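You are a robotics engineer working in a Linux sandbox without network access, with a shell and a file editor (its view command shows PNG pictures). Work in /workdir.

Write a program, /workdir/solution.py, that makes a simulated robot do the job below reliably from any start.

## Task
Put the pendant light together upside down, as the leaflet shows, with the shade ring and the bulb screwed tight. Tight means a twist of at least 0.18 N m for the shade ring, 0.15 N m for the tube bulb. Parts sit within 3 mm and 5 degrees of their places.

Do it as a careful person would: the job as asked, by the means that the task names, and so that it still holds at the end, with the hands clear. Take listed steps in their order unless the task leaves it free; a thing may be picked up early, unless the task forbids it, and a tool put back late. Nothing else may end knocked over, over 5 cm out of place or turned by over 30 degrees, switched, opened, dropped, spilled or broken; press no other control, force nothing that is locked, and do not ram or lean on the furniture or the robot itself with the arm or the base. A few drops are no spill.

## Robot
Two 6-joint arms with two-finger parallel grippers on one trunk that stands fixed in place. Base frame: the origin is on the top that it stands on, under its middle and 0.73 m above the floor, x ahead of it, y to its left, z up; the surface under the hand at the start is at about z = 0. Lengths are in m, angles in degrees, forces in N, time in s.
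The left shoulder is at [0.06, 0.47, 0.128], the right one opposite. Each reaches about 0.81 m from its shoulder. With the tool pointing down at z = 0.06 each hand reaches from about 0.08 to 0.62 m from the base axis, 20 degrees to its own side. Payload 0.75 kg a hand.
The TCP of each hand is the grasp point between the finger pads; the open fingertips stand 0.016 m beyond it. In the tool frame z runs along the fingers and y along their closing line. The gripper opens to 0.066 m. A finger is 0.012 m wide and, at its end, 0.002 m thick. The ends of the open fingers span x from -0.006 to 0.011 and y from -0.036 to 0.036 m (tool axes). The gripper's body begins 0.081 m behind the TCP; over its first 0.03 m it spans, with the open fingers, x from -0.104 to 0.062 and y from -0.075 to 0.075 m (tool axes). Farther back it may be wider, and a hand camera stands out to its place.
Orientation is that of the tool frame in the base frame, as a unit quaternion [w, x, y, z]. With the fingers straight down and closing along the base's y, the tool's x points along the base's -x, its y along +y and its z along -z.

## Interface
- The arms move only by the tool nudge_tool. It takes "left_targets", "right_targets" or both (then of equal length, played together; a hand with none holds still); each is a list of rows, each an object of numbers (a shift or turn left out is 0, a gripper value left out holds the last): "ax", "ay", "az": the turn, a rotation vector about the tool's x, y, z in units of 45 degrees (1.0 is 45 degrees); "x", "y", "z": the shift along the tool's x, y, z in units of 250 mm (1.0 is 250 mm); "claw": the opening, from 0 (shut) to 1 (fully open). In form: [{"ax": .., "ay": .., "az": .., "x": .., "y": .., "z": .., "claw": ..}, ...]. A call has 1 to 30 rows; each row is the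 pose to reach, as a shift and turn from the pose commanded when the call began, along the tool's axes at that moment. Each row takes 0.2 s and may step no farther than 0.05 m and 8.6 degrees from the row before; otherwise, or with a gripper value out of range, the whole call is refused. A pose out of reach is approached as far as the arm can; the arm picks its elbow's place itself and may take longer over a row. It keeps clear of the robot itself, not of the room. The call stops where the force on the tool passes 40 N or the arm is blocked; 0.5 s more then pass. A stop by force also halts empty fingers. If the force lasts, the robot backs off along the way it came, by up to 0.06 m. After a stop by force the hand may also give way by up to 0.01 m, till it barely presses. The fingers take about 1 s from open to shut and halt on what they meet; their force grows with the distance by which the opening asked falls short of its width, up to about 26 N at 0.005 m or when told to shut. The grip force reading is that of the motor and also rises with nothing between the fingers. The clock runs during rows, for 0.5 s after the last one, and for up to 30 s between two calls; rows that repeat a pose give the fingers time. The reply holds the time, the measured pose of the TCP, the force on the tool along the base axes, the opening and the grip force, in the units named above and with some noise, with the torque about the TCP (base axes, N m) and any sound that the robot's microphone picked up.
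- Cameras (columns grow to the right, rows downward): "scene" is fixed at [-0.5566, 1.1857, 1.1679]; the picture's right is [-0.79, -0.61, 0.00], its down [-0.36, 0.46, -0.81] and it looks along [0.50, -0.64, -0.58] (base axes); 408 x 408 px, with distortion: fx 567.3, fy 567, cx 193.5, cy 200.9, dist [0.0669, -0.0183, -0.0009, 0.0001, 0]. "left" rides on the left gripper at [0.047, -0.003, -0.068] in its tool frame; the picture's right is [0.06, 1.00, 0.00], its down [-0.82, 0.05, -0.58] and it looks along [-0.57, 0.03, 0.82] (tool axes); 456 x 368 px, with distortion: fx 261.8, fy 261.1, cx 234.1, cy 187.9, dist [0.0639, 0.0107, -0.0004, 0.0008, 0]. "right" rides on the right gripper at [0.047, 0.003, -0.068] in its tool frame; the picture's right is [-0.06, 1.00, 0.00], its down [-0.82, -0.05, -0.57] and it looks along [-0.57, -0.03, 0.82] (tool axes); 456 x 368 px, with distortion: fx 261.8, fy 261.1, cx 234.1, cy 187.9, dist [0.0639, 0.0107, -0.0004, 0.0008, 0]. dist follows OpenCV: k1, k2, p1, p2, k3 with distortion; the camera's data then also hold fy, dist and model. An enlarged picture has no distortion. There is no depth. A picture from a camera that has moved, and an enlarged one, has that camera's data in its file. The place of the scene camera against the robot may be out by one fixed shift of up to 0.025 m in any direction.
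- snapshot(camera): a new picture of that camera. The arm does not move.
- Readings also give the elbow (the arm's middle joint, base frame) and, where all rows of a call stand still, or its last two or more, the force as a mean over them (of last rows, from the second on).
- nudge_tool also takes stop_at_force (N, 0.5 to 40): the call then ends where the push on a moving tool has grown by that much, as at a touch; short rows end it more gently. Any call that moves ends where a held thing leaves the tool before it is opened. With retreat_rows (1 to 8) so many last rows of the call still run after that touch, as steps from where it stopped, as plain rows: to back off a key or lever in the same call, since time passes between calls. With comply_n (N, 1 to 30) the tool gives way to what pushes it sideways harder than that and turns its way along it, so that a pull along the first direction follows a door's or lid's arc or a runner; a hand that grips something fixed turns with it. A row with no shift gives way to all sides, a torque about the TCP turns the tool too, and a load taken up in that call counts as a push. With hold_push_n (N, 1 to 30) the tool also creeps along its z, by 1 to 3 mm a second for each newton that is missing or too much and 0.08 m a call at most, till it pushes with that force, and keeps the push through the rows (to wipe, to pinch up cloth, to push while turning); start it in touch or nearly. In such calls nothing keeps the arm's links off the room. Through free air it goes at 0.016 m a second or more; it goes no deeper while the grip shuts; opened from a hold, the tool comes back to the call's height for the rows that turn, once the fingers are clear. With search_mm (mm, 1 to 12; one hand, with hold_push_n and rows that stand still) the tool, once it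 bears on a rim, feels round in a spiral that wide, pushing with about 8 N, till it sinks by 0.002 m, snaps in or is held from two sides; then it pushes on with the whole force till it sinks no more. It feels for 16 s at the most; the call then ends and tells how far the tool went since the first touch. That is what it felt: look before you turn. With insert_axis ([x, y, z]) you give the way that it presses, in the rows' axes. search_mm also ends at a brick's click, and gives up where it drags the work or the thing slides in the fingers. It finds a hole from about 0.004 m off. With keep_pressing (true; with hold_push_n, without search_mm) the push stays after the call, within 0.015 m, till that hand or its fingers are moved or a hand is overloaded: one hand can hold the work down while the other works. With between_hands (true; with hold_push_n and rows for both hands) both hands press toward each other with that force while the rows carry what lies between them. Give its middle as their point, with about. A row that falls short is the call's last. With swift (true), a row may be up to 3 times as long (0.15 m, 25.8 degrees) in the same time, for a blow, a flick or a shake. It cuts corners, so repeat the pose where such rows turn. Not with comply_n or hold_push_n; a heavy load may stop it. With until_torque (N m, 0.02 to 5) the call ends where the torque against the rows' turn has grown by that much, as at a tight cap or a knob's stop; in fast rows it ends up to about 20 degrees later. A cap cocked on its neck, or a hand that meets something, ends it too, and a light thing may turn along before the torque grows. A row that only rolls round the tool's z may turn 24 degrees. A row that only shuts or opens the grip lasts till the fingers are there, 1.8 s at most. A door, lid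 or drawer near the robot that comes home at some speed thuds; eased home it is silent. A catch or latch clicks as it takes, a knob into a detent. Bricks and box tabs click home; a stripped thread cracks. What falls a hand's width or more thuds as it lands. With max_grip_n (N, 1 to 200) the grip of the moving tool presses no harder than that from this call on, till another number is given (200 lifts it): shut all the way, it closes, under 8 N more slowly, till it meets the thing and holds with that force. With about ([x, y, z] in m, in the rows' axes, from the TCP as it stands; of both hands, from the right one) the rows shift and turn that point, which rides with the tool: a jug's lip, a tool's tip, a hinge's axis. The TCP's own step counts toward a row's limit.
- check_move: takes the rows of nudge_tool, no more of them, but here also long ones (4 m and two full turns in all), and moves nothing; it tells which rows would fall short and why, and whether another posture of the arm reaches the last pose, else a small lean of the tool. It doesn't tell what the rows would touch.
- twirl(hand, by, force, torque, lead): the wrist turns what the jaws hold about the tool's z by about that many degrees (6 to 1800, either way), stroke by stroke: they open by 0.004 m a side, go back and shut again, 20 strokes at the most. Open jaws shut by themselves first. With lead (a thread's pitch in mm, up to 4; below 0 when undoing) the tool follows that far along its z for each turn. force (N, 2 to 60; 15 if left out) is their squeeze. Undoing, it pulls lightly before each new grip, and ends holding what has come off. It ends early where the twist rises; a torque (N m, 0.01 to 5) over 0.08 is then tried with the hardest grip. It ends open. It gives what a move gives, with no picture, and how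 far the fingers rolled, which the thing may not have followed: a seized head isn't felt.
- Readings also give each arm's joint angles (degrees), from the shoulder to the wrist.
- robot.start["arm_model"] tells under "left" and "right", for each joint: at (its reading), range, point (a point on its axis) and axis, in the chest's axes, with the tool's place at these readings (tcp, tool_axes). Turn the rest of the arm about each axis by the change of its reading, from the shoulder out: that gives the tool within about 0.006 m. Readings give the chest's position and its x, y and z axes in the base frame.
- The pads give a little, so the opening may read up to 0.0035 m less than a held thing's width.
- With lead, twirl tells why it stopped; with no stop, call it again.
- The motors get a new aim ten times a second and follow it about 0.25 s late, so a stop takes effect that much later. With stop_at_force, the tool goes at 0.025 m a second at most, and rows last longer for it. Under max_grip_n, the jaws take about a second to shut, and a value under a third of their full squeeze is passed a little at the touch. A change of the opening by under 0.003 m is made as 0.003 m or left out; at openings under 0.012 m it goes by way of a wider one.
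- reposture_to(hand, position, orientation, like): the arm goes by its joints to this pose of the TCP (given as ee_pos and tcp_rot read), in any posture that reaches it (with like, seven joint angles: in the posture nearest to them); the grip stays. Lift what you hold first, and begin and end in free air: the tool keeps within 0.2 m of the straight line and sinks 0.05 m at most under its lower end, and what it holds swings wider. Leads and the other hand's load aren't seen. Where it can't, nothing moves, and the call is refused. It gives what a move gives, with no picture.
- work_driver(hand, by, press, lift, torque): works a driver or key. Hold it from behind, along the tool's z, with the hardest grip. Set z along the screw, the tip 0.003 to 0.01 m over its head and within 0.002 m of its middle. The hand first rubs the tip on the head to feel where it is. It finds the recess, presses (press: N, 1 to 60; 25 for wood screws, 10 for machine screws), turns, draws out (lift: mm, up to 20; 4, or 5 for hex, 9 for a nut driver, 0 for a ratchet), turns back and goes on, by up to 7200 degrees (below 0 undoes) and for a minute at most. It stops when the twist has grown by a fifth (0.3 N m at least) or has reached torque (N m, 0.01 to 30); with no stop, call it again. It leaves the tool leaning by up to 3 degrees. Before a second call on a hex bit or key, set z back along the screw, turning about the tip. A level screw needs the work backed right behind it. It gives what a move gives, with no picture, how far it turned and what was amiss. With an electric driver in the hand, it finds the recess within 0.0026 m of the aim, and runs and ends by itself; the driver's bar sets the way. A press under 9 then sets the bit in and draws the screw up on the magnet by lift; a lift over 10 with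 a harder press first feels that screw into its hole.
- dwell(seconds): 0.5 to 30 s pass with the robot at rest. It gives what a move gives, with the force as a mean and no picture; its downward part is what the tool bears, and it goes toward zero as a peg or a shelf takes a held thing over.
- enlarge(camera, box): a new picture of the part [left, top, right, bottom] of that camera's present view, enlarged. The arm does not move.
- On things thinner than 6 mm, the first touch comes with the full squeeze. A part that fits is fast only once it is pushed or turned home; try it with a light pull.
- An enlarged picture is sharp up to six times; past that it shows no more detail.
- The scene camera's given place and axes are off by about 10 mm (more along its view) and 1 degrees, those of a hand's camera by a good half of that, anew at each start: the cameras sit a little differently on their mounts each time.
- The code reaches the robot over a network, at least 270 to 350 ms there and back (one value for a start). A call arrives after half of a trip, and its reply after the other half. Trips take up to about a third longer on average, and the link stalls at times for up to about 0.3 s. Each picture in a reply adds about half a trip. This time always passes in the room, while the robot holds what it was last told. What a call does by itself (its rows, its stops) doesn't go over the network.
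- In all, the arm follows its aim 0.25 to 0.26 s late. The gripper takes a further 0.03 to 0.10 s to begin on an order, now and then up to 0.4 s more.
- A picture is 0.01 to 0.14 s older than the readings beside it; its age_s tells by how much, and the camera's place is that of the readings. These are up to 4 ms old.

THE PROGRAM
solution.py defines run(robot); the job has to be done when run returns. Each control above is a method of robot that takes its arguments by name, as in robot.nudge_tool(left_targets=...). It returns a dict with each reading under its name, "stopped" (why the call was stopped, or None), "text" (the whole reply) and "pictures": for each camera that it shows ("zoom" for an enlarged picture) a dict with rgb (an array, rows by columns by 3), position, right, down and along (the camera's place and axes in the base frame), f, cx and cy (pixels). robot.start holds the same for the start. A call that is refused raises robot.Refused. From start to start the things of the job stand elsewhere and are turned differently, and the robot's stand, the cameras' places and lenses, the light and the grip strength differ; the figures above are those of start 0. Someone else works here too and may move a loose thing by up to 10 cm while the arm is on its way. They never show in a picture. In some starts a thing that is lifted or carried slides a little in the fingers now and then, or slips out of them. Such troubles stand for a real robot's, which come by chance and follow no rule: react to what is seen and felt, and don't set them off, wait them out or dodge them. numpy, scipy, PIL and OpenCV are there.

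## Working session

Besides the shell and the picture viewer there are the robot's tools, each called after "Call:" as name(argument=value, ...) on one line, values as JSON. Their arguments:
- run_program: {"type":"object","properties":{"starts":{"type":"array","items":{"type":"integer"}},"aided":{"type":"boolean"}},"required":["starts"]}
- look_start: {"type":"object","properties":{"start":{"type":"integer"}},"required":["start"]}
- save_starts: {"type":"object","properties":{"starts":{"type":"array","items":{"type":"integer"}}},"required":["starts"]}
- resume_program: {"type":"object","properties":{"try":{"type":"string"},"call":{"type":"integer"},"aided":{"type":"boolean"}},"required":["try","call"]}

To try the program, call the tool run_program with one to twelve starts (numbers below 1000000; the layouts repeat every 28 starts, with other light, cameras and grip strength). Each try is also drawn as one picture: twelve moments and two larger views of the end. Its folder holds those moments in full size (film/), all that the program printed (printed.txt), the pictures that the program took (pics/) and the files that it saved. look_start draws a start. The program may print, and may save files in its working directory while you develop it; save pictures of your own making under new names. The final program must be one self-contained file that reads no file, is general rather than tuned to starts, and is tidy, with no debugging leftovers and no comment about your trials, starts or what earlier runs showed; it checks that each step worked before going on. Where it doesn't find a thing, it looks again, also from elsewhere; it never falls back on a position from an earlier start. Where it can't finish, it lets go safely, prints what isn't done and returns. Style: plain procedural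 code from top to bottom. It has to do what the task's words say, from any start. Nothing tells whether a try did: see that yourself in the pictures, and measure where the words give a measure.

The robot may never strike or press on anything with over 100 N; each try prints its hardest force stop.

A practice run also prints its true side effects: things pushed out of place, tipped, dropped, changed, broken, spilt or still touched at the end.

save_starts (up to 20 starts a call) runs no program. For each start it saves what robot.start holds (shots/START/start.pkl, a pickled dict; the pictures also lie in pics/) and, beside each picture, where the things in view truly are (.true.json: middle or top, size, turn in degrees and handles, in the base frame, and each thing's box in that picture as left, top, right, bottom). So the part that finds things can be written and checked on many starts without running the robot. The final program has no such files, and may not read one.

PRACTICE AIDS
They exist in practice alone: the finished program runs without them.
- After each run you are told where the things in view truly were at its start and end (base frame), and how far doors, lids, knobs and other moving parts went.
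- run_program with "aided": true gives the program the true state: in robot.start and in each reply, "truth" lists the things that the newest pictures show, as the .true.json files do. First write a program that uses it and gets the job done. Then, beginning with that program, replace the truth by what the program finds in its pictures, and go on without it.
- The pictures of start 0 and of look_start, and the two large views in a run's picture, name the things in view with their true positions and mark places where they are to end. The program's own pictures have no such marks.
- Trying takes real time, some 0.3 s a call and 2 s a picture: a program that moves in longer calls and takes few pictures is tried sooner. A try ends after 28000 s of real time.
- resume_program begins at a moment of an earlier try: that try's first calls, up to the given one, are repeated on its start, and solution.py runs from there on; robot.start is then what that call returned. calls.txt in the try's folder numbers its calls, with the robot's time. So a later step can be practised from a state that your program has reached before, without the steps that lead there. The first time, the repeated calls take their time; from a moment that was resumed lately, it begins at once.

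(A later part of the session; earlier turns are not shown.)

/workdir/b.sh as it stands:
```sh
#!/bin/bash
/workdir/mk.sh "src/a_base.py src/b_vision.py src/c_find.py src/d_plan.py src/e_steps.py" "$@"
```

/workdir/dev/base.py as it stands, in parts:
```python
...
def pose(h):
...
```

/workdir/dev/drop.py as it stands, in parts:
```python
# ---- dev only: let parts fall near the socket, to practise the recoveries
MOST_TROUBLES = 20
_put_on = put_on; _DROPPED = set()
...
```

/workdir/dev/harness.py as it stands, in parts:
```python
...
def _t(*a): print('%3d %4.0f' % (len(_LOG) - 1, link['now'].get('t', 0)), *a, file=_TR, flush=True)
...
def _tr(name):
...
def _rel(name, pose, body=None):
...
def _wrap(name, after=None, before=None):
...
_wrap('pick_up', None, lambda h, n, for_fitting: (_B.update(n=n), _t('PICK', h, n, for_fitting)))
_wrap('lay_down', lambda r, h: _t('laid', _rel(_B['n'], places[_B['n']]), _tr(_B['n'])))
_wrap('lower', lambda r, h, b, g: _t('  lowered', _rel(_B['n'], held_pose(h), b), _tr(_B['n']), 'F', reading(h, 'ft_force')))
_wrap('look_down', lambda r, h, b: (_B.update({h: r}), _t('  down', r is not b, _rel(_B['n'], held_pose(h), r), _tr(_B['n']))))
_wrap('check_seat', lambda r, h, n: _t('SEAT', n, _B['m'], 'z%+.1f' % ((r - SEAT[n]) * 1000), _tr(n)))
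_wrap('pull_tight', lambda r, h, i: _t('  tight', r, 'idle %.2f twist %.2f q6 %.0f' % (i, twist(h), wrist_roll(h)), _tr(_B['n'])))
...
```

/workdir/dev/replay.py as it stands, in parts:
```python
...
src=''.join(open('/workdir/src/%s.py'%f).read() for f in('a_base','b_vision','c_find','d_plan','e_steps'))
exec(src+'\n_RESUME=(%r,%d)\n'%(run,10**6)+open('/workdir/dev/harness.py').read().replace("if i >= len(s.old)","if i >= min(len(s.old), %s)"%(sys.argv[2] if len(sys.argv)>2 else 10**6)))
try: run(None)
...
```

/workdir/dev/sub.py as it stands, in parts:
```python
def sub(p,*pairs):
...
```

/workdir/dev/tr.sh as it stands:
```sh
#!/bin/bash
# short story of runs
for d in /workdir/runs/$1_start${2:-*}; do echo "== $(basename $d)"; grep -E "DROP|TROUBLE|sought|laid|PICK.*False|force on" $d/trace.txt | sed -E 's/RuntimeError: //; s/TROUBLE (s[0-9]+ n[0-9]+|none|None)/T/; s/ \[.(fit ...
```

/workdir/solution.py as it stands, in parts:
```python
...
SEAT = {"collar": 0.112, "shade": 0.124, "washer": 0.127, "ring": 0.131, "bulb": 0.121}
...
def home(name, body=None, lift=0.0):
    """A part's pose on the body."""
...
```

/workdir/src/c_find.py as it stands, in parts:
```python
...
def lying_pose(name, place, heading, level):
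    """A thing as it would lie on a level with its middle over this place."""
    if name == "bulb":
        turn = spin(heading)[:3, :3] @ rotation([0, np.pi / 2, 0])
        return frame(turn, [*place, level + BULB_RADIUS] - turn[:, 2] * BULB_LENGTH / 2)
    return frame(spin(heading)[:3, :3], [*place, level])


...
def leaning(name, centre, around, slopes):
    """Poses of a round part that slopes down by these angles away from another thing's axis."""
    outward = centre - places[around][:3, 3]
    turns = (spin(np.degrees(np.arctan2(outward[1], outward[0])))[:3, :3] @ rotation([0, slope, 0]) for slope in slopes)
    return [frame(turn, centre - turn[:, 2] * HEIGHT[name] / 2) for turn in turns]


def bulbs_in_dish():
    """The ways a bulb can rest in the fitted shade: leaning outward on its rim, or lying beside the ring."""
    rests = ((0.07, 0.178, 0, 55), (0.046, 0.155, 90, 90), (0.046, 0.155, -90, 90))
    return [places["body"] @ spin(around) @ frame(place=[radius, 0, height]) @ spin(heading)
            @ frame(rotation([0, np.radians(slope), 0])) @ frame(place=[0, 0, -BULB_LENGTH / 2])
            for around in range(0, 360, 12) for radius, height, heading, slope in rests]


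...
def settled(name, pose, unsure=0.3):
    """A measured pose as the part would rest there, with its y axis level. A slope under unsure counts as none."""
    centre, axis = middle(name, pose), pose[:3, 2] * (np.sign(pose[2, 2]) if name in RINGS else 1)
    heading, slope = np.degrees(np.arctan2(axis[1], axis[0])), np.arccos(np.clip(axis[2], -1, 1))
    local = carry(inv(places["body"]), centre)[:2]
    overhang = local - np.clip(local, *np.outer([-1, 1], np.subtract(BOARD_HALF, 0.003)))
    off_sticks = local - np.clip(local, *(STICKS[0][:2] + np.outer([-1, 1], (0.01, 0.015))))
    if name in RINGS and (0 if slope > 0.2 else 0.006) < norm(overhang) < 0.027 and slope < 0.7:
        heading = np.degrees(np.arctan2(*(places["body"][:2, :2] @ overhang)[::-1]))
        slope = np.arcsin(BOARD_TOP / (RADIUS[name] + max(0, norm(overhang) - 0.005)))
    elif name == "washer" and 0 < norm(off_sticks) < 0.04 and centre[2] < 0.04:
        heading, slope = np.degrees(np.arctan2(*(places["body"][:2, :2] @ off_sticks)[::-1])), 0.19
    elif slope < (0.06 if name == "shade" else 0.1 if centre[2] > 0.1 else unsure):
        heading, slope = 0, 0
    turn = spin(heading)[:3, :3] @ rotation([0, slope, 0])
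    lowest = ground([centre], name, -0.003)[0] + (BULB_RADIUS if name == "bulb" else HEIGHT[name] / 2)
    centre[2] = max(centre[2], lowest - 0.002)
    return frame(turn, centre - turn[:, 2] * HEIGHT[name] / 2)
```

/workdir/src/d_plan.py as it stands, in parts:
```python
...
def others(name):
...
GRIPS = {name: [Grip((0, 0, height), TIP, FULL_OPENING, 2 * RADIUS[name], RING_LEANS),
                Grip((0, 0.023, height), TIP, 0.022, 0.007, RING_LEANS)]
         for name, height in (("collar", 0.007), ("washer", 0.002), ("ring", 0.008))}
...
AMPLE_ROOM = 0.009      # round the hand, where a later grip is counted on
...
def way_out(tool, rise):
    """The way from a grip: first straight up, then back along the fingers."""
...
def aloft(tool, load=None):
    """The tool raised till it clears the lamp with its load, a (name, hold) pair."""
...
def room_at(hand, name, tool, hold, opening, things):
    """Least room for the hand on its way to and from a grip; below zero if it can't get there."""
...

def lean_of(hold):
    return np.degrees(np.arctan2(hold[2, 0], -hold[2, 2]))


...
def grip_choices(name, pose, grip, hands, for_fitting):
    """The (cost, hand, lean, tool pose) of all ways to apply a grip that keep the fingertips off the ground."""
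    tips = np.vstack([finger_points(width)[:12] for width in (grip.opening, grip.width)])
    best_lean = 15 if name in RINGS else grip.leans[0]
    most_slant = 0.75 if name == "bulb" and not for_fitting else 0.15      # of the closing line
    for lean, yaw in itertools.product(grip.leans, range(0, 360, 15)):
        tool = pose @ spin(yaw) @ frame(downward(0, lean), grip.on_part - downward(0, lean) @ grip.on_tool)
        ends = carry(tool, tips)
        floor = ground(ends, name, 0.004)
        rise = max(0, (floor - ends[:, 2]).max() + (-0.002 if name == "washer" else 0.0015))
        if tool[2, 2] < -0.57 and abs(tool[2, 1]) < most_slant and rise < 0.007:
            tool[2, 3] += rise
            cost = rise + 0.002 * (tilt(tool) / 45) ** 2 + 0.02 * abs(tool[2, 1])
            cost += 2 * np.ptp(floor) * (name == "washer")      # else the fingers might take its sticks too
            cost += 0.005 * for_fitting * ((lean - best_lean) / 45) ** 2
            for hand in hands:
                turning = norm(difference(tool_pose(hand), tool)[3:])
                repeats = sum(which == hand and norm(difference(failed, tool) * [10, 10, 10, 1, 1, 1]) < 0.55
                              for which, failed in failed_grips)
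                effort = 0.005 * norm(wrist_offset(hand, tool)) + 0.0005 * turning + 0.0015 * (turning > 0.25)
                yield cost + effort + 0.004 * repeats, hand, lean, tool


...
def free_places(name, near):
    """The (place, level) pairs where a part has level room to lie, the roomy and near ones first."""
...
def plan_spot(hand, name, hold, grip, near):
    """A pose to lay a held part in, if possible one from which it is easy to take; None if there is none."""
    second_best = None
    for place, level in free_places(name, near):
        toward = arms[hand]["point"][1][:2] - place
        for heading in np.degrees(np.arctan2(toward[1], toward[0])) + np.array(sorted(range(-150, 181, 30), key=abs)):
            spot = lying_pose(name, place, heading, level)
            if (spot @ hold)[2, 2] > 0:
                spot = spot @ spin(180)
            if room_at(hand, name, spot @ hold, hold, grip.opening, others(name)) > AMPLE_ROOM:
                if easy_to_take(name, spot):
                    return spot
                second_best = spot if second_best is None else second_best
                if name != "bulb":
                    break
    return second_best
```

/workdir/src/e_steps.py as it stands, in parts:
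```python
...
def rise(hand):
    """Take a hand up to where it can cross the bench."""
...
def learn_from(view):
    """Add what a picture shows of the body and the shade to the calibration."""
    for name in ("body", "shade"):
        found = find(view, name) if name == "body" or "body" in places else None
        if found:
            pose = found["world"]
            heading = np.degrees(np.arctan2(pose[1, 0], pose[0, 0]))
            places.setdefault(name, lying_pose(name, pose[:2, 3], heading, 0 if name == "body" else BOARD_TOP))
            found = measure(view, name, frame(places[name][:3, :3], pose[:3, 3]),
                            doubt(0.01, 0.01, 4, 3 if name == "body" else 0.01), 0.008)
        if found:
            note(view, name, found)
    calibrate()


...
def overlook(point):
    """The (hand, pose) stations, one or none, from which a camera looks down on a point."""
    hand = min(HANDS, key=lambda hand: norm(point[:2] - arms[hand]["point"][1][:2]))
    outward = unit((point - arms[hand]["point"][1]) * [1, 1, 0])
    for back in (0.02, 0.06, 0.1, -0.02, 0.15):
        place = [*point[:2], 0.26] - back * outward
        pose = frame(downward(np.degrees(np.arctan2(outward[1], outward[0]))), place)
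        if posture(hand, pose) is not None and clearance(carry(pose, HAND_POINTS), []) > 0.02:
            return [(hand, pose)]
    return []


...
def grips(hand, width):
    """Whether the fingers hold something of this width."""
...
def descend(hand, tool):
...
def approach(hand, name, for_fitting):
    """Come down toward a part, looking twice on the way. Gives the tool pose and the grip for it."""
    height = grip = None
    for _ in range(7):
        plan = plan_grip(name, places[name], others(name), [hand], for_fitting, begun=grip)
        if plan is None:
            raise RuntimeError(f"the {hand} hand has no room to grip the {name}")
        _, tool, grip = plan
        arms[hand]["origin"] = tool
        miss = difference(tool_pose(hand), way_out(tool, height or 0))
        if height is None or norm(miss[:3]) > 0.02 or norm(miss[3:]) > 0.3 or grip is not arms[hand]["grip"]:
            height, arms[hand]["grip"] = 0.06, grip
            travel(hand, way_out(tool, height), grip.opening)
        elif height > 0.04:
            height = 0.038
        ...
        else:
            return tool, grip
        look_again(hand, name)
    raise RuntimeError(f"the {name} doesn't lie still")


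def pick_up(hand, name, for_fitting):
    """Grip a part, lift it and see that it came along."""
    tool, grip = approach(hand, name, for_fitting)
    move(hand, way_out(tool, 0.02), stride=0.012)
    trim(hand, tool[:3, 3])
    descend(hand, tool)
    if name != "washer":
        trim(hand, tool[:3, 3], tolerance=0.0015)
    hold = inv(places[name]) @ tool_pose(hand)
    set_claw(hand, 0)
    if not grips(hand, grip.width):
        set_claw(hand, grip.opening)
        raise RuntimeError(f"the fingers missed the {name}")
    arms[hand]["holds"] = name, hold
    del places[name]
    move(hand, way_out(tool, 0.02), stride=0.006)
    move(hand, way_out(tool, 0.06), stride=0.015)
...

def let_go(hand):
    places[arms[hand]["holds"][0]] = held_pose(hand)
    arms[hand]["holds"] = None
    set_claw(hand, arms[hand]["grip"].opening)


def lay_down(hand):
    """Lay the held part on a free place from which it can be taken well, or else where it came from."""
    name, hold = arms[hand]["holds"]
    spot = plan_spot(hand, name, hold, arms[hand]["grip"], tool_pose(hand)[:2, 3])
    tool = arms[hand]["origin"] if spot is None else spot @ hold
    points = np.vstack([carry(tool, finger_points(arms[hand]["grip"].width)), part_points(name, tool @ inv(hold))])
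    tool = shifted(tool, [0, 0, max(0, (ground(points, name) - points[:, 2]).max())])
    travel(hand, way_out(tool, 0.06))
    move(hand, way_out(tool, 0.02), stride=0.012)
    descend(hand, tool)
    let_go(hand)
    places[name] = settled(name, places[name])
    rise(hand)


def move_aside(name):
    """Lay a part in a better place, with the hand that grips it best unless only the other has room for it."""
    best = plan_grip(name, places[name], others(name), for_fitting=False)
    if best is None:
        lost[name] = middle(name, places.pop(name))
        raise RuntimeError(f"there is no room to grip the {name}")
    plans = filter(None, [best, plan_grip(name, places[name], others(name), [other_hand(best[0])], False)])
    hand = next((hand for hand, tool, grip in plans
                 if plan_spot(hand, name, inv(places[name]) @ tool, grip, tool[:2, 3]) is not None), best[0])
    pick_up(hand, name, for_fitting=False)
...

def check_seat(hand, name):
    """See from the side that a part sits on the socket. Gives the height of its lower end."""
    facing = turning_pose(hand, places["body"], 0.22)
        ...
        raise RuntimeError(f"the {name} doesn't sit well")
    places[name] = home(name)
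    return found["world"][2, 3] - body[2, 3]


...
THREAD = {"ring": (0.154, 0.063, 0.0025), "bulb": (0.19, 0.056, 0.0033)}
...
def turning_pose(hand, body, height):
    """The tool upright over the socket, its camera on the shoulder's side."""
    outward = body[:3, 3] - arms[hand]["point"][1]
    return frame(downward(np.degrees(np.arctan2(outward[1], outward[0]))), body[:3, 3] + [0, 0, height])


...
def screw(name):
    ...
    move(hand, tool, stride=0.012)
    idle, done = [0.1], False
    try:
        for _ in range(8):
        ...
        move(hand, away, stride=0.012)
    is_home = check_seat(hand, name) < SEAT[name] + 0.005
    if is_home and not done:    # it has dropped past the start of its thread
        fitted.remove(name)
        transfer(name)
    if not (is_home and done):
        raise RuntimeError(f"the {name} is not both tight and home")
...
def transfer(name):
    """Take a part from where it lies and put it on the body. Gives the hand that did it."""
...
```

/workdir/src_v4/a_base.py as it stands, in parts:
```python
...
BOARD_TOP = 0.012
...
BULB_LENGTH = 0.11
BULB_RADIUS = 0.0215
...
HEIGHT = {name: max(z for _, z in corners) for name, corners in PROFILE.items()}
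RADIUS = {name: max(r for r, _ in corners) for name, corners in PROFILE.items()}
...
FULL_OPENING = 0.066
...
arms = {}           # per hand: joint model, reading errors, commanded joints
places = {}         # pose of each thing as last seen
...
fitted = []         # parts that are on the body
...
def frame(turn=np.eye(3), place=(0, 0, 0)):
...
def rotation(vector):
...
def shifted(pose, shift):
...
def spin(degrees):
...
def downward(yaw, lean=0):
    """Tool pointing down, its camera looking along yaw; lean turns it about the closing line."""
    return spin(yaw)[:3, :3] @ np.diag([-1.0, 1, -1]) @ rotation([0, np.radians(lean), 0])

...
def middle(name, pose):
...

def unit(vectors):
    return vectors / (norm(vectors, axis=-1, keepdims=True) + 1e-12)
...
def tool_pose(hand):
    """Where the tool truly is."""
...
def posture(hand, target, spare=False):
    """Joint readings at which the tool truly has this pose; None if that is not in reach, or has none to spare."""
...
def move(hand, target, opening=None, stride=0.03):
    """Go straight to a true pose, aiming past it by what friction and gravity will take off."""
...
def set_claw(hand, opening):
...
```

```bash
cd /workdir; cat > /tmp/e.py <<'EOF'
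exec(open('dev/sub.py').read())
sub('a_base.py',
('''def unit(vectors):''','''def centred(name, turn, centre):
    """The pose of a part that is turned so, with its middle at this point."""
    return frame(turn, centre - turn[:, 2] * HEIGHT[name] / 2)


def tipped(heading, slope):
    """The turn that tips the z axis by a slope toward a heading (degrees)."""
    return spin(heading)[:3, :3] @ rotation([0, slope, 0])


def bearing(vector):
    """Degrees from the x axis to a vector, seen from above."""
    return np.degrees(np.arctan2(vector[1], vector[0]))


def unit(vectors):'''),
('''    return spin(yaw)[:3, :3] @ np.diag([-1.0, 1, -1]) @ rotation([0, np.radians(lean), 0])''',
 '''    return tipped(yaw, np.radians(180 + lean))'''))
sub('c_find.py',
('''        turn = spin(heading)[:3, :3] @ rotation([0, np.pi / 2, 0])
        return frame(turn, [*place, level + BULB_RADIUS] - turn[:, 2] * BULB_LENGTH / 2)
''','''        return centred(name, tipped(heading, np.pi / 2), [*place, level + BULB_RADIUS])
'''),
('''    outward = centre - places[around][:3, 3]
    turns = (spin(np.degrees(np.arctan2(outward[1], outward[0])))[:3, :3] @ rotation([0, slope, 0]) for slope in slopes)
    return [frame(turn, centre - turn[:, 2] * HEIGHT[name] / 2) for turn in turns]
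''','''    return [centred(name, tipped(bearing(centre - places[around][:3, 3]), slope), centre) for slope in slopes]
'''),
('''    rests = ((0.07, 0.178, 0, 55), (0.046, 0.155, 90, 90), (0.046, 0.155, -90, 90))
    return [places["body"] @ spin(around) @ frame(place=[radius, 0, height]) @ spin(heading)
            @ frame(rotation([0, np.radians(slope), 0])) @ frame(place=[0, 0, -BULB_LENGTH / 2])
            for around in range(0, 360, 12) for radius, height, heading, slope in rests]
''','''    rests = [centred("bulb", tipped(0, 0.96), [0.07, 0, 0.178])]
    rests += [centred("bulb", tipped(heading, np.pi / 2), [0.046, 0, 0.155]) for heading in (90, -90)]
    return [places["body"] @ spin(around) @ rest for around in range(0, 360, 12) for rest in rests]
'''),
('''    heading, slope = np.degrees(np.arctan2(axis[1], axis[0])), np.arccos''','''    heading, slope = bearing(axis), np.arccos'''),
('''np.degrees(np.arctan2(*(places["body"][:2, :2] @ overhang)[::-1]))''','''bearing(places["body"][:2, :2] @ overhang)'''),
('''np.degrees(np.arctan2(*(places["body"][:2, :2] @ off_sticks)[::-1]))''','''bearing(places["body"][:2, :2] @ off_sticks)'''),
('''    turn = spin(heading)[:3, :3] @ rotation([0, slope, 0])
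    lowest''','''    lowest'''),
('''    return frame(turn, centre - turn[:, 2] * HEIGHT[name] / 2)
''','''    return centred(name, tipped(heading, slope), centre)
'''))
sub('d_plan.py',
('''def lean_of(hold):''','''def hold_at(grip, lean):
    """The tool's pose in the part's frame for a grip at a lean."""
    return frame(downward(0, lean), grip.on_part - downward(0, lean) @ grip.on_tool)


def lean_of(hold):'''),
('''frame(downward(0, lean), grip.on_part - downward(0, lean) @ grip.on_tool)
        ends''','''hold_at(grip, lean)
        ends'''),
('''np.degrees(np.arctan2(toward[1], toward[0]))''','bearing(toward)'),
('''    return second_best
''','''    return second_best


def plan_turnover(hand, name):
    """A pose to lay a ring in where the hand has room to swing round it; None if there is none."""
    holds = [hold_at(GRIPS[name][0], lean) for lean in (-45, 0, 45)]
    for (place, level), heading in itertools.product(free_places(name, tool_pose(hand)[:2, 3]), range(0, 360, 30)):
        spot = lying_pose(name, place, heading, level)
        if all(posture(hand, aloft(spot @ hold, (name, hold)), spare=True) is not None
               and room_at(hand, name, spot @ hold, hold, FULL_OPENING, others(name)) > AMPLE_ROOM for hold in holds):
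            return spot
    return None
'''))
sub('e_steps.py',
('''            heading = np.degrees(np.arctan2(pose[1, 0], pose[0, 0]))
            places.setdefault(name, lying_pose(name, pose[:2, 3], heading, 0 if name == "body" else BOARD_TOP))
''','''            level = 0 if name == "body" else BOARD_TOP
            places.setdefault(name, lying_pose(name, pose[:2, 3], bearing(pose[:, 0]), level))
'''),
('''downward(np.degrees(np.arctan2(outward[1], outward[0]))), place)''','''downward(bearing(outward)), place)'''),
('''    outward = body[:3, 3] - arms[hand]["point"][1]
    return frame(downward(np.degrees(np.arctan2(outward[1], outward[0]))), body[:3, 3] + [0, 0, height])
''','''    return frame(downward(bearing(body[:3, 3] - arms[hand]["point"][1])), body[:3, 3] + [0, 0, height])
'''),
('''def pick_up(hand, name, for_fitting):
    """Grip a part, lift it and see that it came along."""
    tool, grip = approach(hand, name, for_fitting)
''','''def take_hold(hand, name):
    """Shut the fingers on a part and feel that it is between them."""
    hold, grip = inv(places[name]) @ tool_pose(hand), arms[hand]["grip"]
    set_claw(hand, 0)
    if not grips(hand, grip.width):
        set_claw(hand, grip.opening)
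        raise RuntimeError(f"the fingers missed the {name}")
    arms[hand]["holds"] = name, hold
    del places[name]


def pick_up(hand, name, for_fitting):
    """Grip a part, lift it and see that it came along."""
    tool = approach(hand, name, for_fitting)
'''),
('''    hold = inv(places[name]) @ tool_pose(hand)
    set_claw(hand, 0)
    if not grips(hand, grip.width):
        set_claw(hand, grip.opening)
        raise RuntimeError(f"the fingers missed the {name}")
    arms[hand]["holds"] = name, hold
    del places[name]
    move(''','''    take_hold(hand, name)
    move('''),
('''Gives the tool pose and the grip for it."""''','''Gives the tool's pose for gripping it."""'''),
('''            return tool, grip
''','''            return tool
'''),
('''def lay_down(hand):
    """Lay the held part on a free place from which it can be taken well, or else where it came from."""
    name, hold = arms[hand]["holds"]
    spot = plan_spot(hand, name, hold, arms[hand]["grip"], tool_pose(hand)[:2, 3])
    tool = arms[hand]["origin"] if spot is None else spot @ hold
    points''','''def set_down(hand, tool):
    """Carry the held part to a tool pose, or as near above it as the ground allows, and let go."""
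    name, hold = arms[hand]["holds"]
    points'''),
('''    let_go(hand)
    places[name] = settled(name, places[name])
    rise(hand)
''','''    let_go(hand)


def lay_down(hand):
    """Lay the held part on a free place from which it can be taken well, or else where it came from."""
    name, hold = arms[hand]["holds"]
    spot = plan_spot(hand, name, hold, arms[hand]["grip"], tool_pose(hand)[:2, 3])
    set_down(hand, arms[hand]["origin"] if spot is None else spot @ hold)
    places[name] = settled(name, places[name])
    rise(hand)


def turn_over(hand, name):
    """Take a ring to a free place, stand it on its edge, grip it anew and lay it on its other face."""
    pick_up(hand, name, for_fitting=True)
    spot = plan_turnover(hand, name)
    if spot is None:
        raise RuntimeError(f"there is no room to turn the {name} over")
    for quarters, height in enumerate((0, RADIUS[name] - HEIGHT[name] / 2, 0)):
        turn = spot[:3, :3] @ tipped(0, -quarters * np.pi / 2)
        arms[hand]["origin"] = centred(name, turn, middle(name, spot) + [0, 0, height]) @ arms[hand]["holds"][1]
        set_down(hand, arms[hand]["origin"])
        if quarters < 2:
            tool = shifted(spot @ hold_at(GRIPS[name][0], 45), [0, 0, height + 0.002])
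            move(hand, way_out(tool, 0.008), stride=0.01)
            descend(hand, tool)
            take_hold(hand, name)
    places[name] = settled(name, places[name])
    rise(hand)
'''),
('''    if is_home and not done:    # it has dropped past the start of its thread
        fitted.remove(name)
        transfer(name)
''','''    if name == "ring" and is_home and not done:     # the wrong way up, it drops past its thread
        fitted.remove(name)
        turn_over(hand, name)
'''))
EOF
python3 /tmp/e.py; grep -n "arctan2" src/*.py | cut -c1-150; sed -i 's/^MOST_TROUBLES = 20/MOST_TROUBLES = 8/' dev/drop.py
./b.sh; echo "_DROPS=('washer','ring','bulb');_SEED=0;_FAR=0.11" >> solution.py; cat dev/drop.py >> solution.py; python3 -m py_compile solution.py
```

```text
src/a_base.py:145:    return np.degrees(np.arctan2(vector[1], vector[0]))
src/a_base.py:230:    angles = np.array([np.arctan2(wrist[1], wrist[0]) * arm["axis"][0][2], 0.2, 1.4, 0, 1.2, 0])
src/b_vision.py:109:                for angle in np.arctan2(eye[1], eye[0]) + np.array([1, -1]) * np.arccos(cos):
src/d_plan.py:160:    return np.degrees(np.arctan2(hold[2, 0], -hold[2, 2]))
src/e_steps.py:200:    hold = spin(-np.degrees(np.arctan2(-hold[0, 1], hold[1, 1]))) @ hold
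```

```bash
cd /workdir; cat > /tmp/e.py <<'EOF'
exec(open('dev/sub.py').read())
sub('c_find.py',
('''    elif slope < (0.06 if name == "shade" else 0.1 if centre[2] > 0.1 else unsure):
''','''    elif name == "ring" and norm(local) < 0.005:
        heading, slope = 0, 0
    elif slope < (0.06 if name == "shade" else 0.1 if centre[2] > 0.1 else unsure):
'''))
sub('e_steps.py',
('''    """See from the side that a part sits on the socket. Gives the height of its lower end."""''',
 '''    """See from the side that a part sits on the socket and, if it has a thread, how high."""'''),
('''    places[name] = home(name)
    return found["world"][2, 3] - body[2, 3]
''','''    places[name] = home(name, lift=found["world"][2, 3] - body[2, 3] - SEAT[name] if name in THREAD else 0)


def is_home(name):
    return places[name][2, 3] < SEAT[name] + 0.005
'''),
('''    idle, done = [0.1], False
''','''    idle, done, was_home = [0.1], False, is_home(name)
'''),
('''    is_home = check_seat(hand, name) < SEAT[name] + 0.005
    if name == "ring" and is_home and not done: ''','''    check_seat(hand, name)
    if name == "ring" and was_home and not done:'''),
('''    if not (is_home and done):''','''    if not (done and is_home(name)):'''))
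sub('/workdir/dev/harness.py',("'z%+.1f' % ((r - SEAT[n]) * 1000)","'z%+.1f' % ((places[n][2, 3] - SEAT[n]) * 1000)"),
("_wrap('lay_down',","_wrap('turn_over', lambda r, h, n: _t('laid over', _rel(n, places[n]), _tr(n)))\n_wrap('lay_down',"))
EOF
python3 /tmp/e.py; sed -n '/^def screw/,/tight.append/p' src/e_steps.py
./b.sh; echo "_DROPS=('washer','ring','bulb');_SEED=0;_FAR=0.11" >> solution.py; cat dev/drop.py >> solution.py; python3 -m py_compile solution.py
```

```text
def screw(name):
    """Turn a part down its thread, stroke by stroke, till it is tight, and see that it is home."""
    hand, (height, opening, _) = turning_hand(), THREAD[name]
    tool = turning_pose(hand, arms[hand]["socket"], height)
    away = shifted(tool, 0.08 * tool[:3, 0] + [0, 0, 0.015] if name == "bulb" else [0, 0, 0.028])
    travel(hand, away, FULL_OPENING)
    move(hand, tool, stride=0.012)
    idle, done, was_home = [0.1], False, is_home(name)
    try:
        for _ in range(8):
            done = stroke(hand, name, tool, idle)
            set_claw(hand, opening)
            if done:
                break
    finally:
        set_claw(hand, FULL_OPENING)
        roll(hand, -wrist_roll(hand), rate=20)
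        move(hand, away, stride=0.012)
    check_seat(hand, name)
    if name == "ring" and was_home and not done:    # the wrong way up, it drops past its thread
        fitted.remove(name)
        turn_over(hand, name)
    if not (done and is_home(name)):
        raise RuntimeError(f"the {name} is not both tight and home")
    tight.append(name)
```

Call:
run_program(starts=[45,46,49,52], aided=true)

```text
start 45: the program ran to its end; ended at 1040 s after 493 calls; force stops 0; side effects: none; picture: runs/034_start45/film.png
truly, at the start (base frame, m): brass collar middle [0.129, -0.018, 0.018], turned 65.0 degrees; enamel shade middle [0.215, 0.244, 0.034], turned -72.0 degrees; fibre washer middle [0.325, -0.15, 0.022], turned -90.0 degrees; shade ring middle [0.126, -0.162, 0.019], turned -152.0 degrees; tube bulb middle [0.409, -0.211, 0.034], turned -103.0 degrees; pendant body middle [0.265, -0.01, 0.077], turned -90.0 degrees; light kit board middle [0.265, -0.01, 0.017], turned -90.0 degrees; leaflet middle [0.518, 0.37, 0.133], turned -90.0 degrees
truly, at the end (base frame, m): enamel shade middle [0.264, -0.01, 0.145], turned -77.0 degrees; fibre washer middle [0.264, -0.01, 0.129], turned 16.0 degrees; shade ring middle [0.265, -0.01, 0.138], turned 123.0 degrees; tube bulb middle [0.265, -0.01, 0.176], turned 65.0 degrees; leaflet middle [0.518, 0.37, 0.133], turned -90.0 degrees
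Trouble: the washer has slipped out of the fingers.
Trouble: the washer doesn't lie still.
Trouble: the ring has slipped out of the fingers.
Trouble: the bulb has slipped out of the fingers.
The pendant light is together.

start 46: the program ran to its end; ended at 2264 s after 941 calls; force stops 0; side effects: none; picture: runs/034_start46/film.png
truly, at the start (base frame, m): brass collar middle [0.423, -0.375, 0.006], turned -30.0 degrees; enamel shade middle [0.354, 0.173, 0.034], turned -90.0 degrees; fibre washer middle [0.375, -0.15, 0.022], turned -90.0 degrees; shade ring middle [0.243, -0.137, 0.019], turned -171.0 degrees; tube bulb middle [0.463, -0.144, 0.034], turned 166.0 degrees; pendant body middle [0.315, -0.01, 0.077], turned -90.0 degrees; light kit board middle [0.315, -0.01, 0.017], turned -90.0 degrees; leaflet middle [0.568, 0.37, 0.133], turned -90.0 degrees
truly, at the end (base frame, m): enamel shade middle [0.314, -0.01, 0.146], turned 174.0 degrees; fibre washer middle [0.207, -0.154, 0.014], turned -137.0 degrees; shade ring middle [0.209, -0.152, 0.023], turned 81.0 degrees; tube bulb middle [0.259, -0.258, 0.034], turned -73.0 degrees; leaflet middle [0.568, 0.37, 0.133], turned -90.0 degrees
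Trouble: the washer has slipped out of the fingers.
Trouble: the fingers missed the washer.
Trouble: the ring has slipped out of the fingers.
Trouble: there is no room to turn the ring over.
Trouble: there is no room to turn the ring over.
Trouble: there is no room to turn the ring over.
Trouble: there is no room to turn the ring over.
Trouble: there is no room to turn the ring over.
Not done: the ring is not fitted, the bulb is not fitted.

start 49: the program ran to its end; ended at 1355 s after 544 calls; force stops 4, the hardest at 40 N; side effects: none; picture: runs/034_start49/film.png
truly, at the start (base frame, m): brass collar middle [0.299, -0.092, 0.018], turned -175.0 degrees; enamel shade middle [0.328, 0.246, 0.034], turned -112.0 degrees; fibre washer middle [0.375, -0.1, 0.022], turned -90.0 degrees; shade ring middle [0.172, -0.149, 0.019], turned 119.0 degrees; tube bulb middle [0.141, -0.103, 0.025], turned -93.0 degrees; pendant body middle [0.315, 0.04, 0.077], turned -90.0 degrees; light kit board middle [0.315, 0.04, 0.017], turned -90.0 degrees; leaflet middle [0.568, 0.42, 0.133], turned -90.0 degrees
truly, at the end (base frame, m): enamel shade middle [0.315, 0.04, 0.145], turned -145.0 degrees; shade ring middle [0.316, 0.041, 0.138], turned 115.0 degrees; tube bulb middle [0.285, 0.016, 0.164], turned 164.0 degrees; leaflet middle [0.568, 0.42, 0.133], turned -90.0 degrees
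Trouble: the collar is no longer there.
Trouble: stopped in row 1 (right hand): the force on the tool passed its limit at 40 N (the readings are from after the stop); the commanded pose is now the measured one.
Clearing the right hand: stopped in row 1 (right hand): the force on the tool passed its limit at 40 N (the readings are from after the stop); the commanded pose is now the measured one.
Clearing the right hand: stopped in row 1 (right hand): the force on the tool passed its limit at 40 N (the readings are from after the stop); the commanded pose is now the measured one.
Clearing the right hand: stopped in row 1 (right hand): the force on the tool passed its limit at 40 N (the readings are from after the stop); the commanded pose is now the measured one.
Trouble: the washer has slipped out of the fingers.
Trouble: the ring has slipped out of the fingers.
Trouble: the bulb has slipped out of the fingers.
Trouble: the bulb is no longer there.
Trouble: the bulb is no longer there.
Trouble: the bulb is no longer there.
Not done: the bulb is not fitted.

start 52: the program ran to its end; ended at 1271 s after 613 calls; force stops 0; side effects: none; picture: runs/034_start52/film.png
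truly, at the start (base frame, m): brass collar middle [0.145, -0.03, 0.018], turned 98.0 degrees; enamel shade middle [0.28, 0.246, 0.034], turned -24.0 degrees; fibre washer middle [0.325, -0.15, 0.022], turned -90.0 degrees; shade ring middle [0.249, -0.178, 0.019], turned -160.0 degrees; tube bulb middle [0.402, -0.169, 0.034], turned 128.0 degrees; pendant body middle [0.265, -0.01, 0.077], turned -90.0 degrees; light kit board middle [0.265, -0.01, 0.017], turned -90.0 degrees; leaflet middle [0.518, 0.37, 0.133], turned -90.0 degrees
truly, at the end (base frame, m): enamel shade middle [0.265, -0.01, 0.145], turned -49.0 degrees; fibre washer middle [0.265, -0.011, 0.129], turned -178.0 degrees; shade ring middle [0.265, -0.01, 0.138], turned 14.0 degrees; tube bulb middle [0.265, -0.01, 0.176], turned -168.0 degrees; leaflet middle [0.518, 0.37, 0.133], turned -90.0 degrees
Trouble: the washer has slipped out of the fingers.
Trouble: the ring has slipped out of the fingers.
Trouble: the ring is not both tight and home.
Trouble: the bulb has slipped out of the fingers.
The pendant light is together.
```

```bash
cd /workdir; dev/tr.sh 034 49 40; dev/tr.sh 034 46 24; dev/tr.sh 034 45 20; grep -n -B12 -A8 -m1 "force on" runs/034_start49/trace.txt | cut -c1-170
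```

```text
== 034_start49
43 T the collar is no longer there
49 sought collar [ -69.7 -109.6 21.1] t0 true [ -69 -109 18] t0
91 PICK right bulb False
108 STOP stopped in row 1 (right hand): the force on the tool passed its limit at 40 N (the readings are from 
108 T stopped in row 1 (right hand): the force on the tool passed its limit at 40 N (the readings are from aft
115 STOP stopped in row 1 (right hand): the force on the tool passed its limit at 40 N (the readings are from 
134 sought bulb [ -74.1 -375.8 26. ] t87 true [ -74 -376 22] t90
191 DROP washer [ 7.3 -15.5 0. ] true [ 7 -17 139] t23
191 T the washer has slipped out of the fingers
195 sought washer [ 7.2 -14.3 140.9] t22 true [ 7 -17 139] t23
249 DROP ring [-47.7 -63.1 0. ] true [-31 -38 142] t18
249 T the ring has slipped out of the fingers
253 sought ring [-31.7 -40.1 145.4] t16 true [-31 -38 142] t18
364 DROP bulb [-16.6 -74. 0. ] true [-31 -25 164] t89
364 T the bulb has slipped out of the fingers
423 sought bulb [-30.3 -44.2 166.5] t89 true [-31 -25 164] t89
423 PICK left bulb False
425 T the bulb is no longer there
483 sought bulb [ 1.1 74.6 178.5] t47 true [-31 -25 164] t89
486 T the bulb is no longer there
539 sought bulb [ -3.6 69.8 175. ] t58 true [-31 -25 164] t89
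542 T the bulb is no longer there
== 034_start46
35 PICK right bulb False
59 laid [ -58.1 -244. 35. ] t90 true [ -56 -249 34] t90
154 DROP washer [ 16.2 -33.2 0. ] true [ 11 -25 139] t19
154 T the washer has slipped out of the fingers
158 sought washer [ 10.5 -26. 140.7] t15 true [ 11 -25 139] t19
167 T the fingers missed the washer
230 DROP ring [-55.3 -91.9 0. ] true [ -70 -115 19] t180
230 T the ring has slipped out of the fingers
234 sought ring [ -69.1 -116.9 29.2] t0 true [ -70 -115 19] t180
365 T there is no room to turn the ring over
374 laid [-108.7 -144.2 22.5] t0 true [-107 -146 19] t180
504 T there is no room to turn the ring over
514 laid [-107.1 -143.7 22.5] t0 true [-107 -145 19] t180
641 T there is no room to turn the ring over
650 laid [-107.7 -143.9 27.1] t0 true [-108 -146 23] t180
779 T there is no room to turn the ring over
789 laid [-106.9 -141.6 26.6] t0 true [-107 -143 23] t180
930 T there is no room to turn the ring over
939 laid [-105.4 -139.8 26.2] t0 true [-106 -143 23] t180
== 034_start45
35 PICK right bulb False
55 laid [ -76. -244.4 34.5] t90 true [ -72 -248 34] t90
155 DROP washer [ 43. -89.7 0. ] true [ 40 -86 20] t167
155 T the washer has slipped out of the fingers
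159 sought washer [ 39.6 -87.4 24.7] t11 true [ 40 -86 20] t167
159 PICK right washer False
184 T the washer doesn't lie still
188 PICK right washer False
207 laid [ 48.8 -370.2 9.6] t0 true [ 49 -371 2] t180
271 DROP ring [-31.1 -34.4 0. ] true [-30 -33 143] t12
271 T the ring has slipped out of the fingers
275 sought ring [-30.2 -34.4 148. ] t10 true [-30 -33 143] t12
385 DROP bulb [ -9.7 -31. 0. ] true [ 32 -33 155] t81
385 T the bulb has slipped out of the fingers
389 sought bulb [ 31.4 -32.8 155.3] t77 true [ 32 -33 155] t81
389 PICK right bulb False
407 laid [ -76.1 -194.2 34.1] t90 true [ -74 -194 33] t90
25- 74  147   hold collar s93 n89 [ 2.4 -0.2 17.8] lean 14.9 side -0.2 | [ -0.2  -0.2 158.5] t0 true [  0   0 158] t1
26- 74  147   down True [ -0.2  -0.2 158.2] t0 true [  0   0 158] t1
27- 85  161   lowered [ -0.1  -1.5 119.5] t1 true [  0  -1 119] t2 F [-0.3, 2.0, -1.1]
28- 86  161   hold collar s89 n25 [ 2.4 -0.2 17.8] lean 14.9 side -0.2 | [ -0.1  -1.5 119.5] t1 true [  0  -1 119] t2
29- 87  163   claw right 0.066 w 0.066 tcp [ -5.1  -8.8 129.7] true [  0   0 118] t0
30- 91  171 SEAT collar s81 n61 z+0.0 true [  0   0 118] t0
31- 91  171 PICK right bulb False
32- 94  180   again bulb s95 n99 [-174.7 -142.5   26.7] t84 true [-174 -143   25] t97
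33- 96  182   again bulb s98 n102 [-174.7 -142.4   26.6] t83 true [-174 -143   25] t97
34- 99  188   claw right 0 w 0.0404 tcp [-182.3 -141.    25.8] true [-174 -143   25] t97
35-102  191   hold bulb s80 n84 [63.9 -0.7  7. ] lean -86.6 side 0.6 | [-179.4 -141.4   83.6] t87 true [-181 -141   86] t97
36-107  203   MOVE right [ 4.4  1.9 10.3] [ 251.9 -350.5   24.6]
37:108  203 STOP stopped in row 1 (right hand): the force on the tool passed its limit at 40 N (the readings are from after the stop); the commanded pose is now the measu
38-108  205 TROUBLE s80 n84 RuntimeError: stopped in row 1 (right hand): the force on the tool passed its limit at 40 N (the readings are from after the stop); the comman
39-114  216   MOVE right [3.6 0.7 9. ] [ 251.9 -350.5   24.6]
40-115  216 STOP stopped in row 1 (right hand): the force on the tool passed its limit at 40 N (the readings are from after the stop); the commanded pose is now the measu
41-121  228   MOVE right [4.4 0.4 9.9] [ 251.9 -350.5   24.6]
42-122  228 STOP stopped in row 1 (right hand): the force on the tool passed its limit at 40 N (the readings are from after the stop); the commanded pose is now the measu
43-128  241   MOVE right [3.3 3.2 8.7] [ 251.9 -350.5   24.6]
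44-129  242   MOVE right [3.6 3.3 8.6] [ 251.9 -350.5   24.6]
45-130  242 STOP stopped in row 1 (right hand): the force on the tool passed its limit at 40 N (the readings are from after the stop); the commanded pose is now the measu
```

```bash
cd /workdir; awk '/not both tight/{exit} /SEAT ring/{n++} n>=2' runs/034_start52/trace.txt | cut -c1-150; echo; awk '/no room to turn/{print; exit} /SEAT ring/{n++} n>=2' runs/034_start46/trace.txt | cut -c1-150
```

```text
341  683 SEAT ring s100 n74 z+0.8 true [  0   0 138] t180
341  683 PICK right ring True
343  686   again ring s94 n47 [ -1.1  -1.7 136.9] t0 true [  0   0 138] t180
345  688   again ring s91 n56 [ -1.2  -2.2 139.1] t0 true [  0   0 138] t180
351  697   claw right 0 w 0.0519 tcp [  0.8   1.4 146.5] true [  1   0 138] t180
354  700   hold ring s98 n86 [ 3.4 -0.1 16.6] lean 1.8 side 0.3 | [ -1.8  -1.9 199.4] t2 true [  1   0 201] t180
361  716   claw right 0.066 w 0.066 tcp [-109.8 -195.1   27.8] true [-103 -196   19] t180
364  721   claw right 0 w 0.0519 tcp [-116.2 -194.2   23.7] true [-103 -195   19] t180
371  736   claw right 0.066 w 0.066 tcp [-100.6 -193.2   46. ] true [-105 -187   39] t90
374  743   claw right 0 w 0.0507 tcp [-117.  -195.9   43.4] true [-104 -197   38] t90
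381  758   claw right 0.066 w 0.0657 tcp [ -97.7 -196.9   27. ] true [-103 -196   19] t0
383  762 laid over [-106.3 -195.9   20.1] t0 true [-103 -196   19] t0

355  726 SEAT ring s100 n71 z+2.2 true [  0   1 138] t180
355  726 PICK right ring True
357  728   again ring s91 n57 [ -0.5  -1.6 141.3] t0 true [  0   1 138] t180
359  730   again ring s90 n56 [ -0.5  -0.4 141.5] t0 true [  0   1 138] t180
362  736   claw right 0 w 0.0524 tcp [  1.5  -0.2 149.3] true [  1   0 138] t180
365  740   hold ring s98 n93 [ 5.4 -0.  18.7] lean -13.4 side 0.1 | [ -3.6 -10.  197.9] t2 true [ -4  -9 200] t180
365  740 TROUBLE s98 n93 RuntimeError: there is no room to turn the ring over ['screw', 'turn_over']
```

```bash
cd /workdir; python3 dev/lg.py 034_start49 97 110 bulb; python3 dev/lg.py 034_start49 127 134 bulb; python3 dev/ev.py 3 1.3 034_start49 96 102 134 368 423 425
```

```text
97 r 2 [ 0.6 -0.5 18.3] [ 130.9 -101.5   47.9] F [0.0, 0.8, 1.9] w62.0 g0 [ 141 -103   25] t97 
98 r 4 [-2.7 -0.2 19.9] [ 131.9 -101.1   27.7] F [-0.5, 0.2, 2.2] w62.0 g0 [ 141 -103   25] t97 
99 r 1 [ 0.  0. -0.] [ 133.  -101.4   26.8] F [-0.5, 0.5, 5.5] w40.4 g29 [ 141 -103   25] t97 
100 r 6 [ -1.2  -7.  -33.8] [131.7 -99.9  48.6] F [0.5, 0.0, -3.3] w40.4 g29 [ 139 -101   47] t97 
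101 r 3 [  0.1   0.4 -40.6] [ 126.7 -100.4   87.4] F [1.4, 0.9, -3.3] w40.4 g29 [ 134 -101   86] t97 
103 r 6 [  14.2    0.4 -110. ] [ 126.7 -100.3  199.1] F [-0.4, 0.4, -2.1] w40.4 g29 [ 134 -101  188] t97 
104 r 12 [165.1 229.3  23.9] [ 249.8 -352.6  198. ] F [2.3, 2.0, 0.1] w40.4 g30 [ 257 -356  187] t94 
105 r 6 [ -7.5  -1.1 115.4] [ 250.2 -351.9   84.9] F [0.4, -0.1, 0.6] w40.4 g29 [ 257 -356   70] t95 
106 r 4 [ 0.1 -0.6 40.3] [ 250.9 -351.3   44.1] F [0.0, 0.6, 0.6] w40.4 g29 [ 258 -355   29] t94 
107 r 4 [-0.6 -0.4 19.8] [ 257.4 -349.9   35. ] F [-8.2, -5.0, 36.0] w40.4 g29 [ 265 -354   21] t90 
108 r 1 [-3.9 -0.1  2.8] [ 257.8 -349.6   33.8] F [-0.3, -0.7, 1.9] w40.4 g29 [ 265 -354   21] t90 STOP
109 r 5 [  2.1  -3.8 -61.6] [ 256.3 -348.8   90.6] F [0.4, -1.2, -2.8] w40.4 g28 [ 263 -352   77] t90 
110 r 6 [   7.9   -1.  -107.8] [ 253.6 -348.1  196.5] F [0.5, 0.3, -2.7] w40.4 g30 [ 261 -351  183] t90 
127 r 4 [-0.4 -1.  39.2] [ 251.5 -351.2   45.3] F [-0.7, 1.0, 1.7] w40.4 g29 [ 258 -355   32] t89 
128 r 4 [-0.8 -0.3 20.3] [ 256.3 -348.6   33.4] F [-5.3, -1.5, 29.5] w40.4 g29 [ 263 -352   21] t90 
129 r 1 [-0.6  1.6  3. ] [ 256.6 -348.5   33.3] F [-9.1, -2.8, 34.7] w40.4 g29 [ 263 -352   21] t90 
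130 r 1 [-1.1  1.5  3. ] [ 256.8 -348.6   32.3] F [-0.3, 1.0, 1.1] w40.4 g29 [ 263 -352   21] t90 STOP
131 r 5 [  2.   -3.8 -63.1] [ 254.7 -347.4   91.6] F [0.8, -0.9, -3.1] w40.4 g29 [ 261 -351   80] t90 
132 r 6 [   8.1   -0.5 -107.2] [ 254.7 -347.5  196.7] F [-0.1, 1.5, -2.8] w40.4 g29 [ 261 -350  185] t90 
133 r 17 [ 60.1  37.3 -56.5] [ 281.8 -409.2  261.7] F [-3.2, -1.0, -2.5] w65.6 g0 [ 241 -336   22] t90 
```

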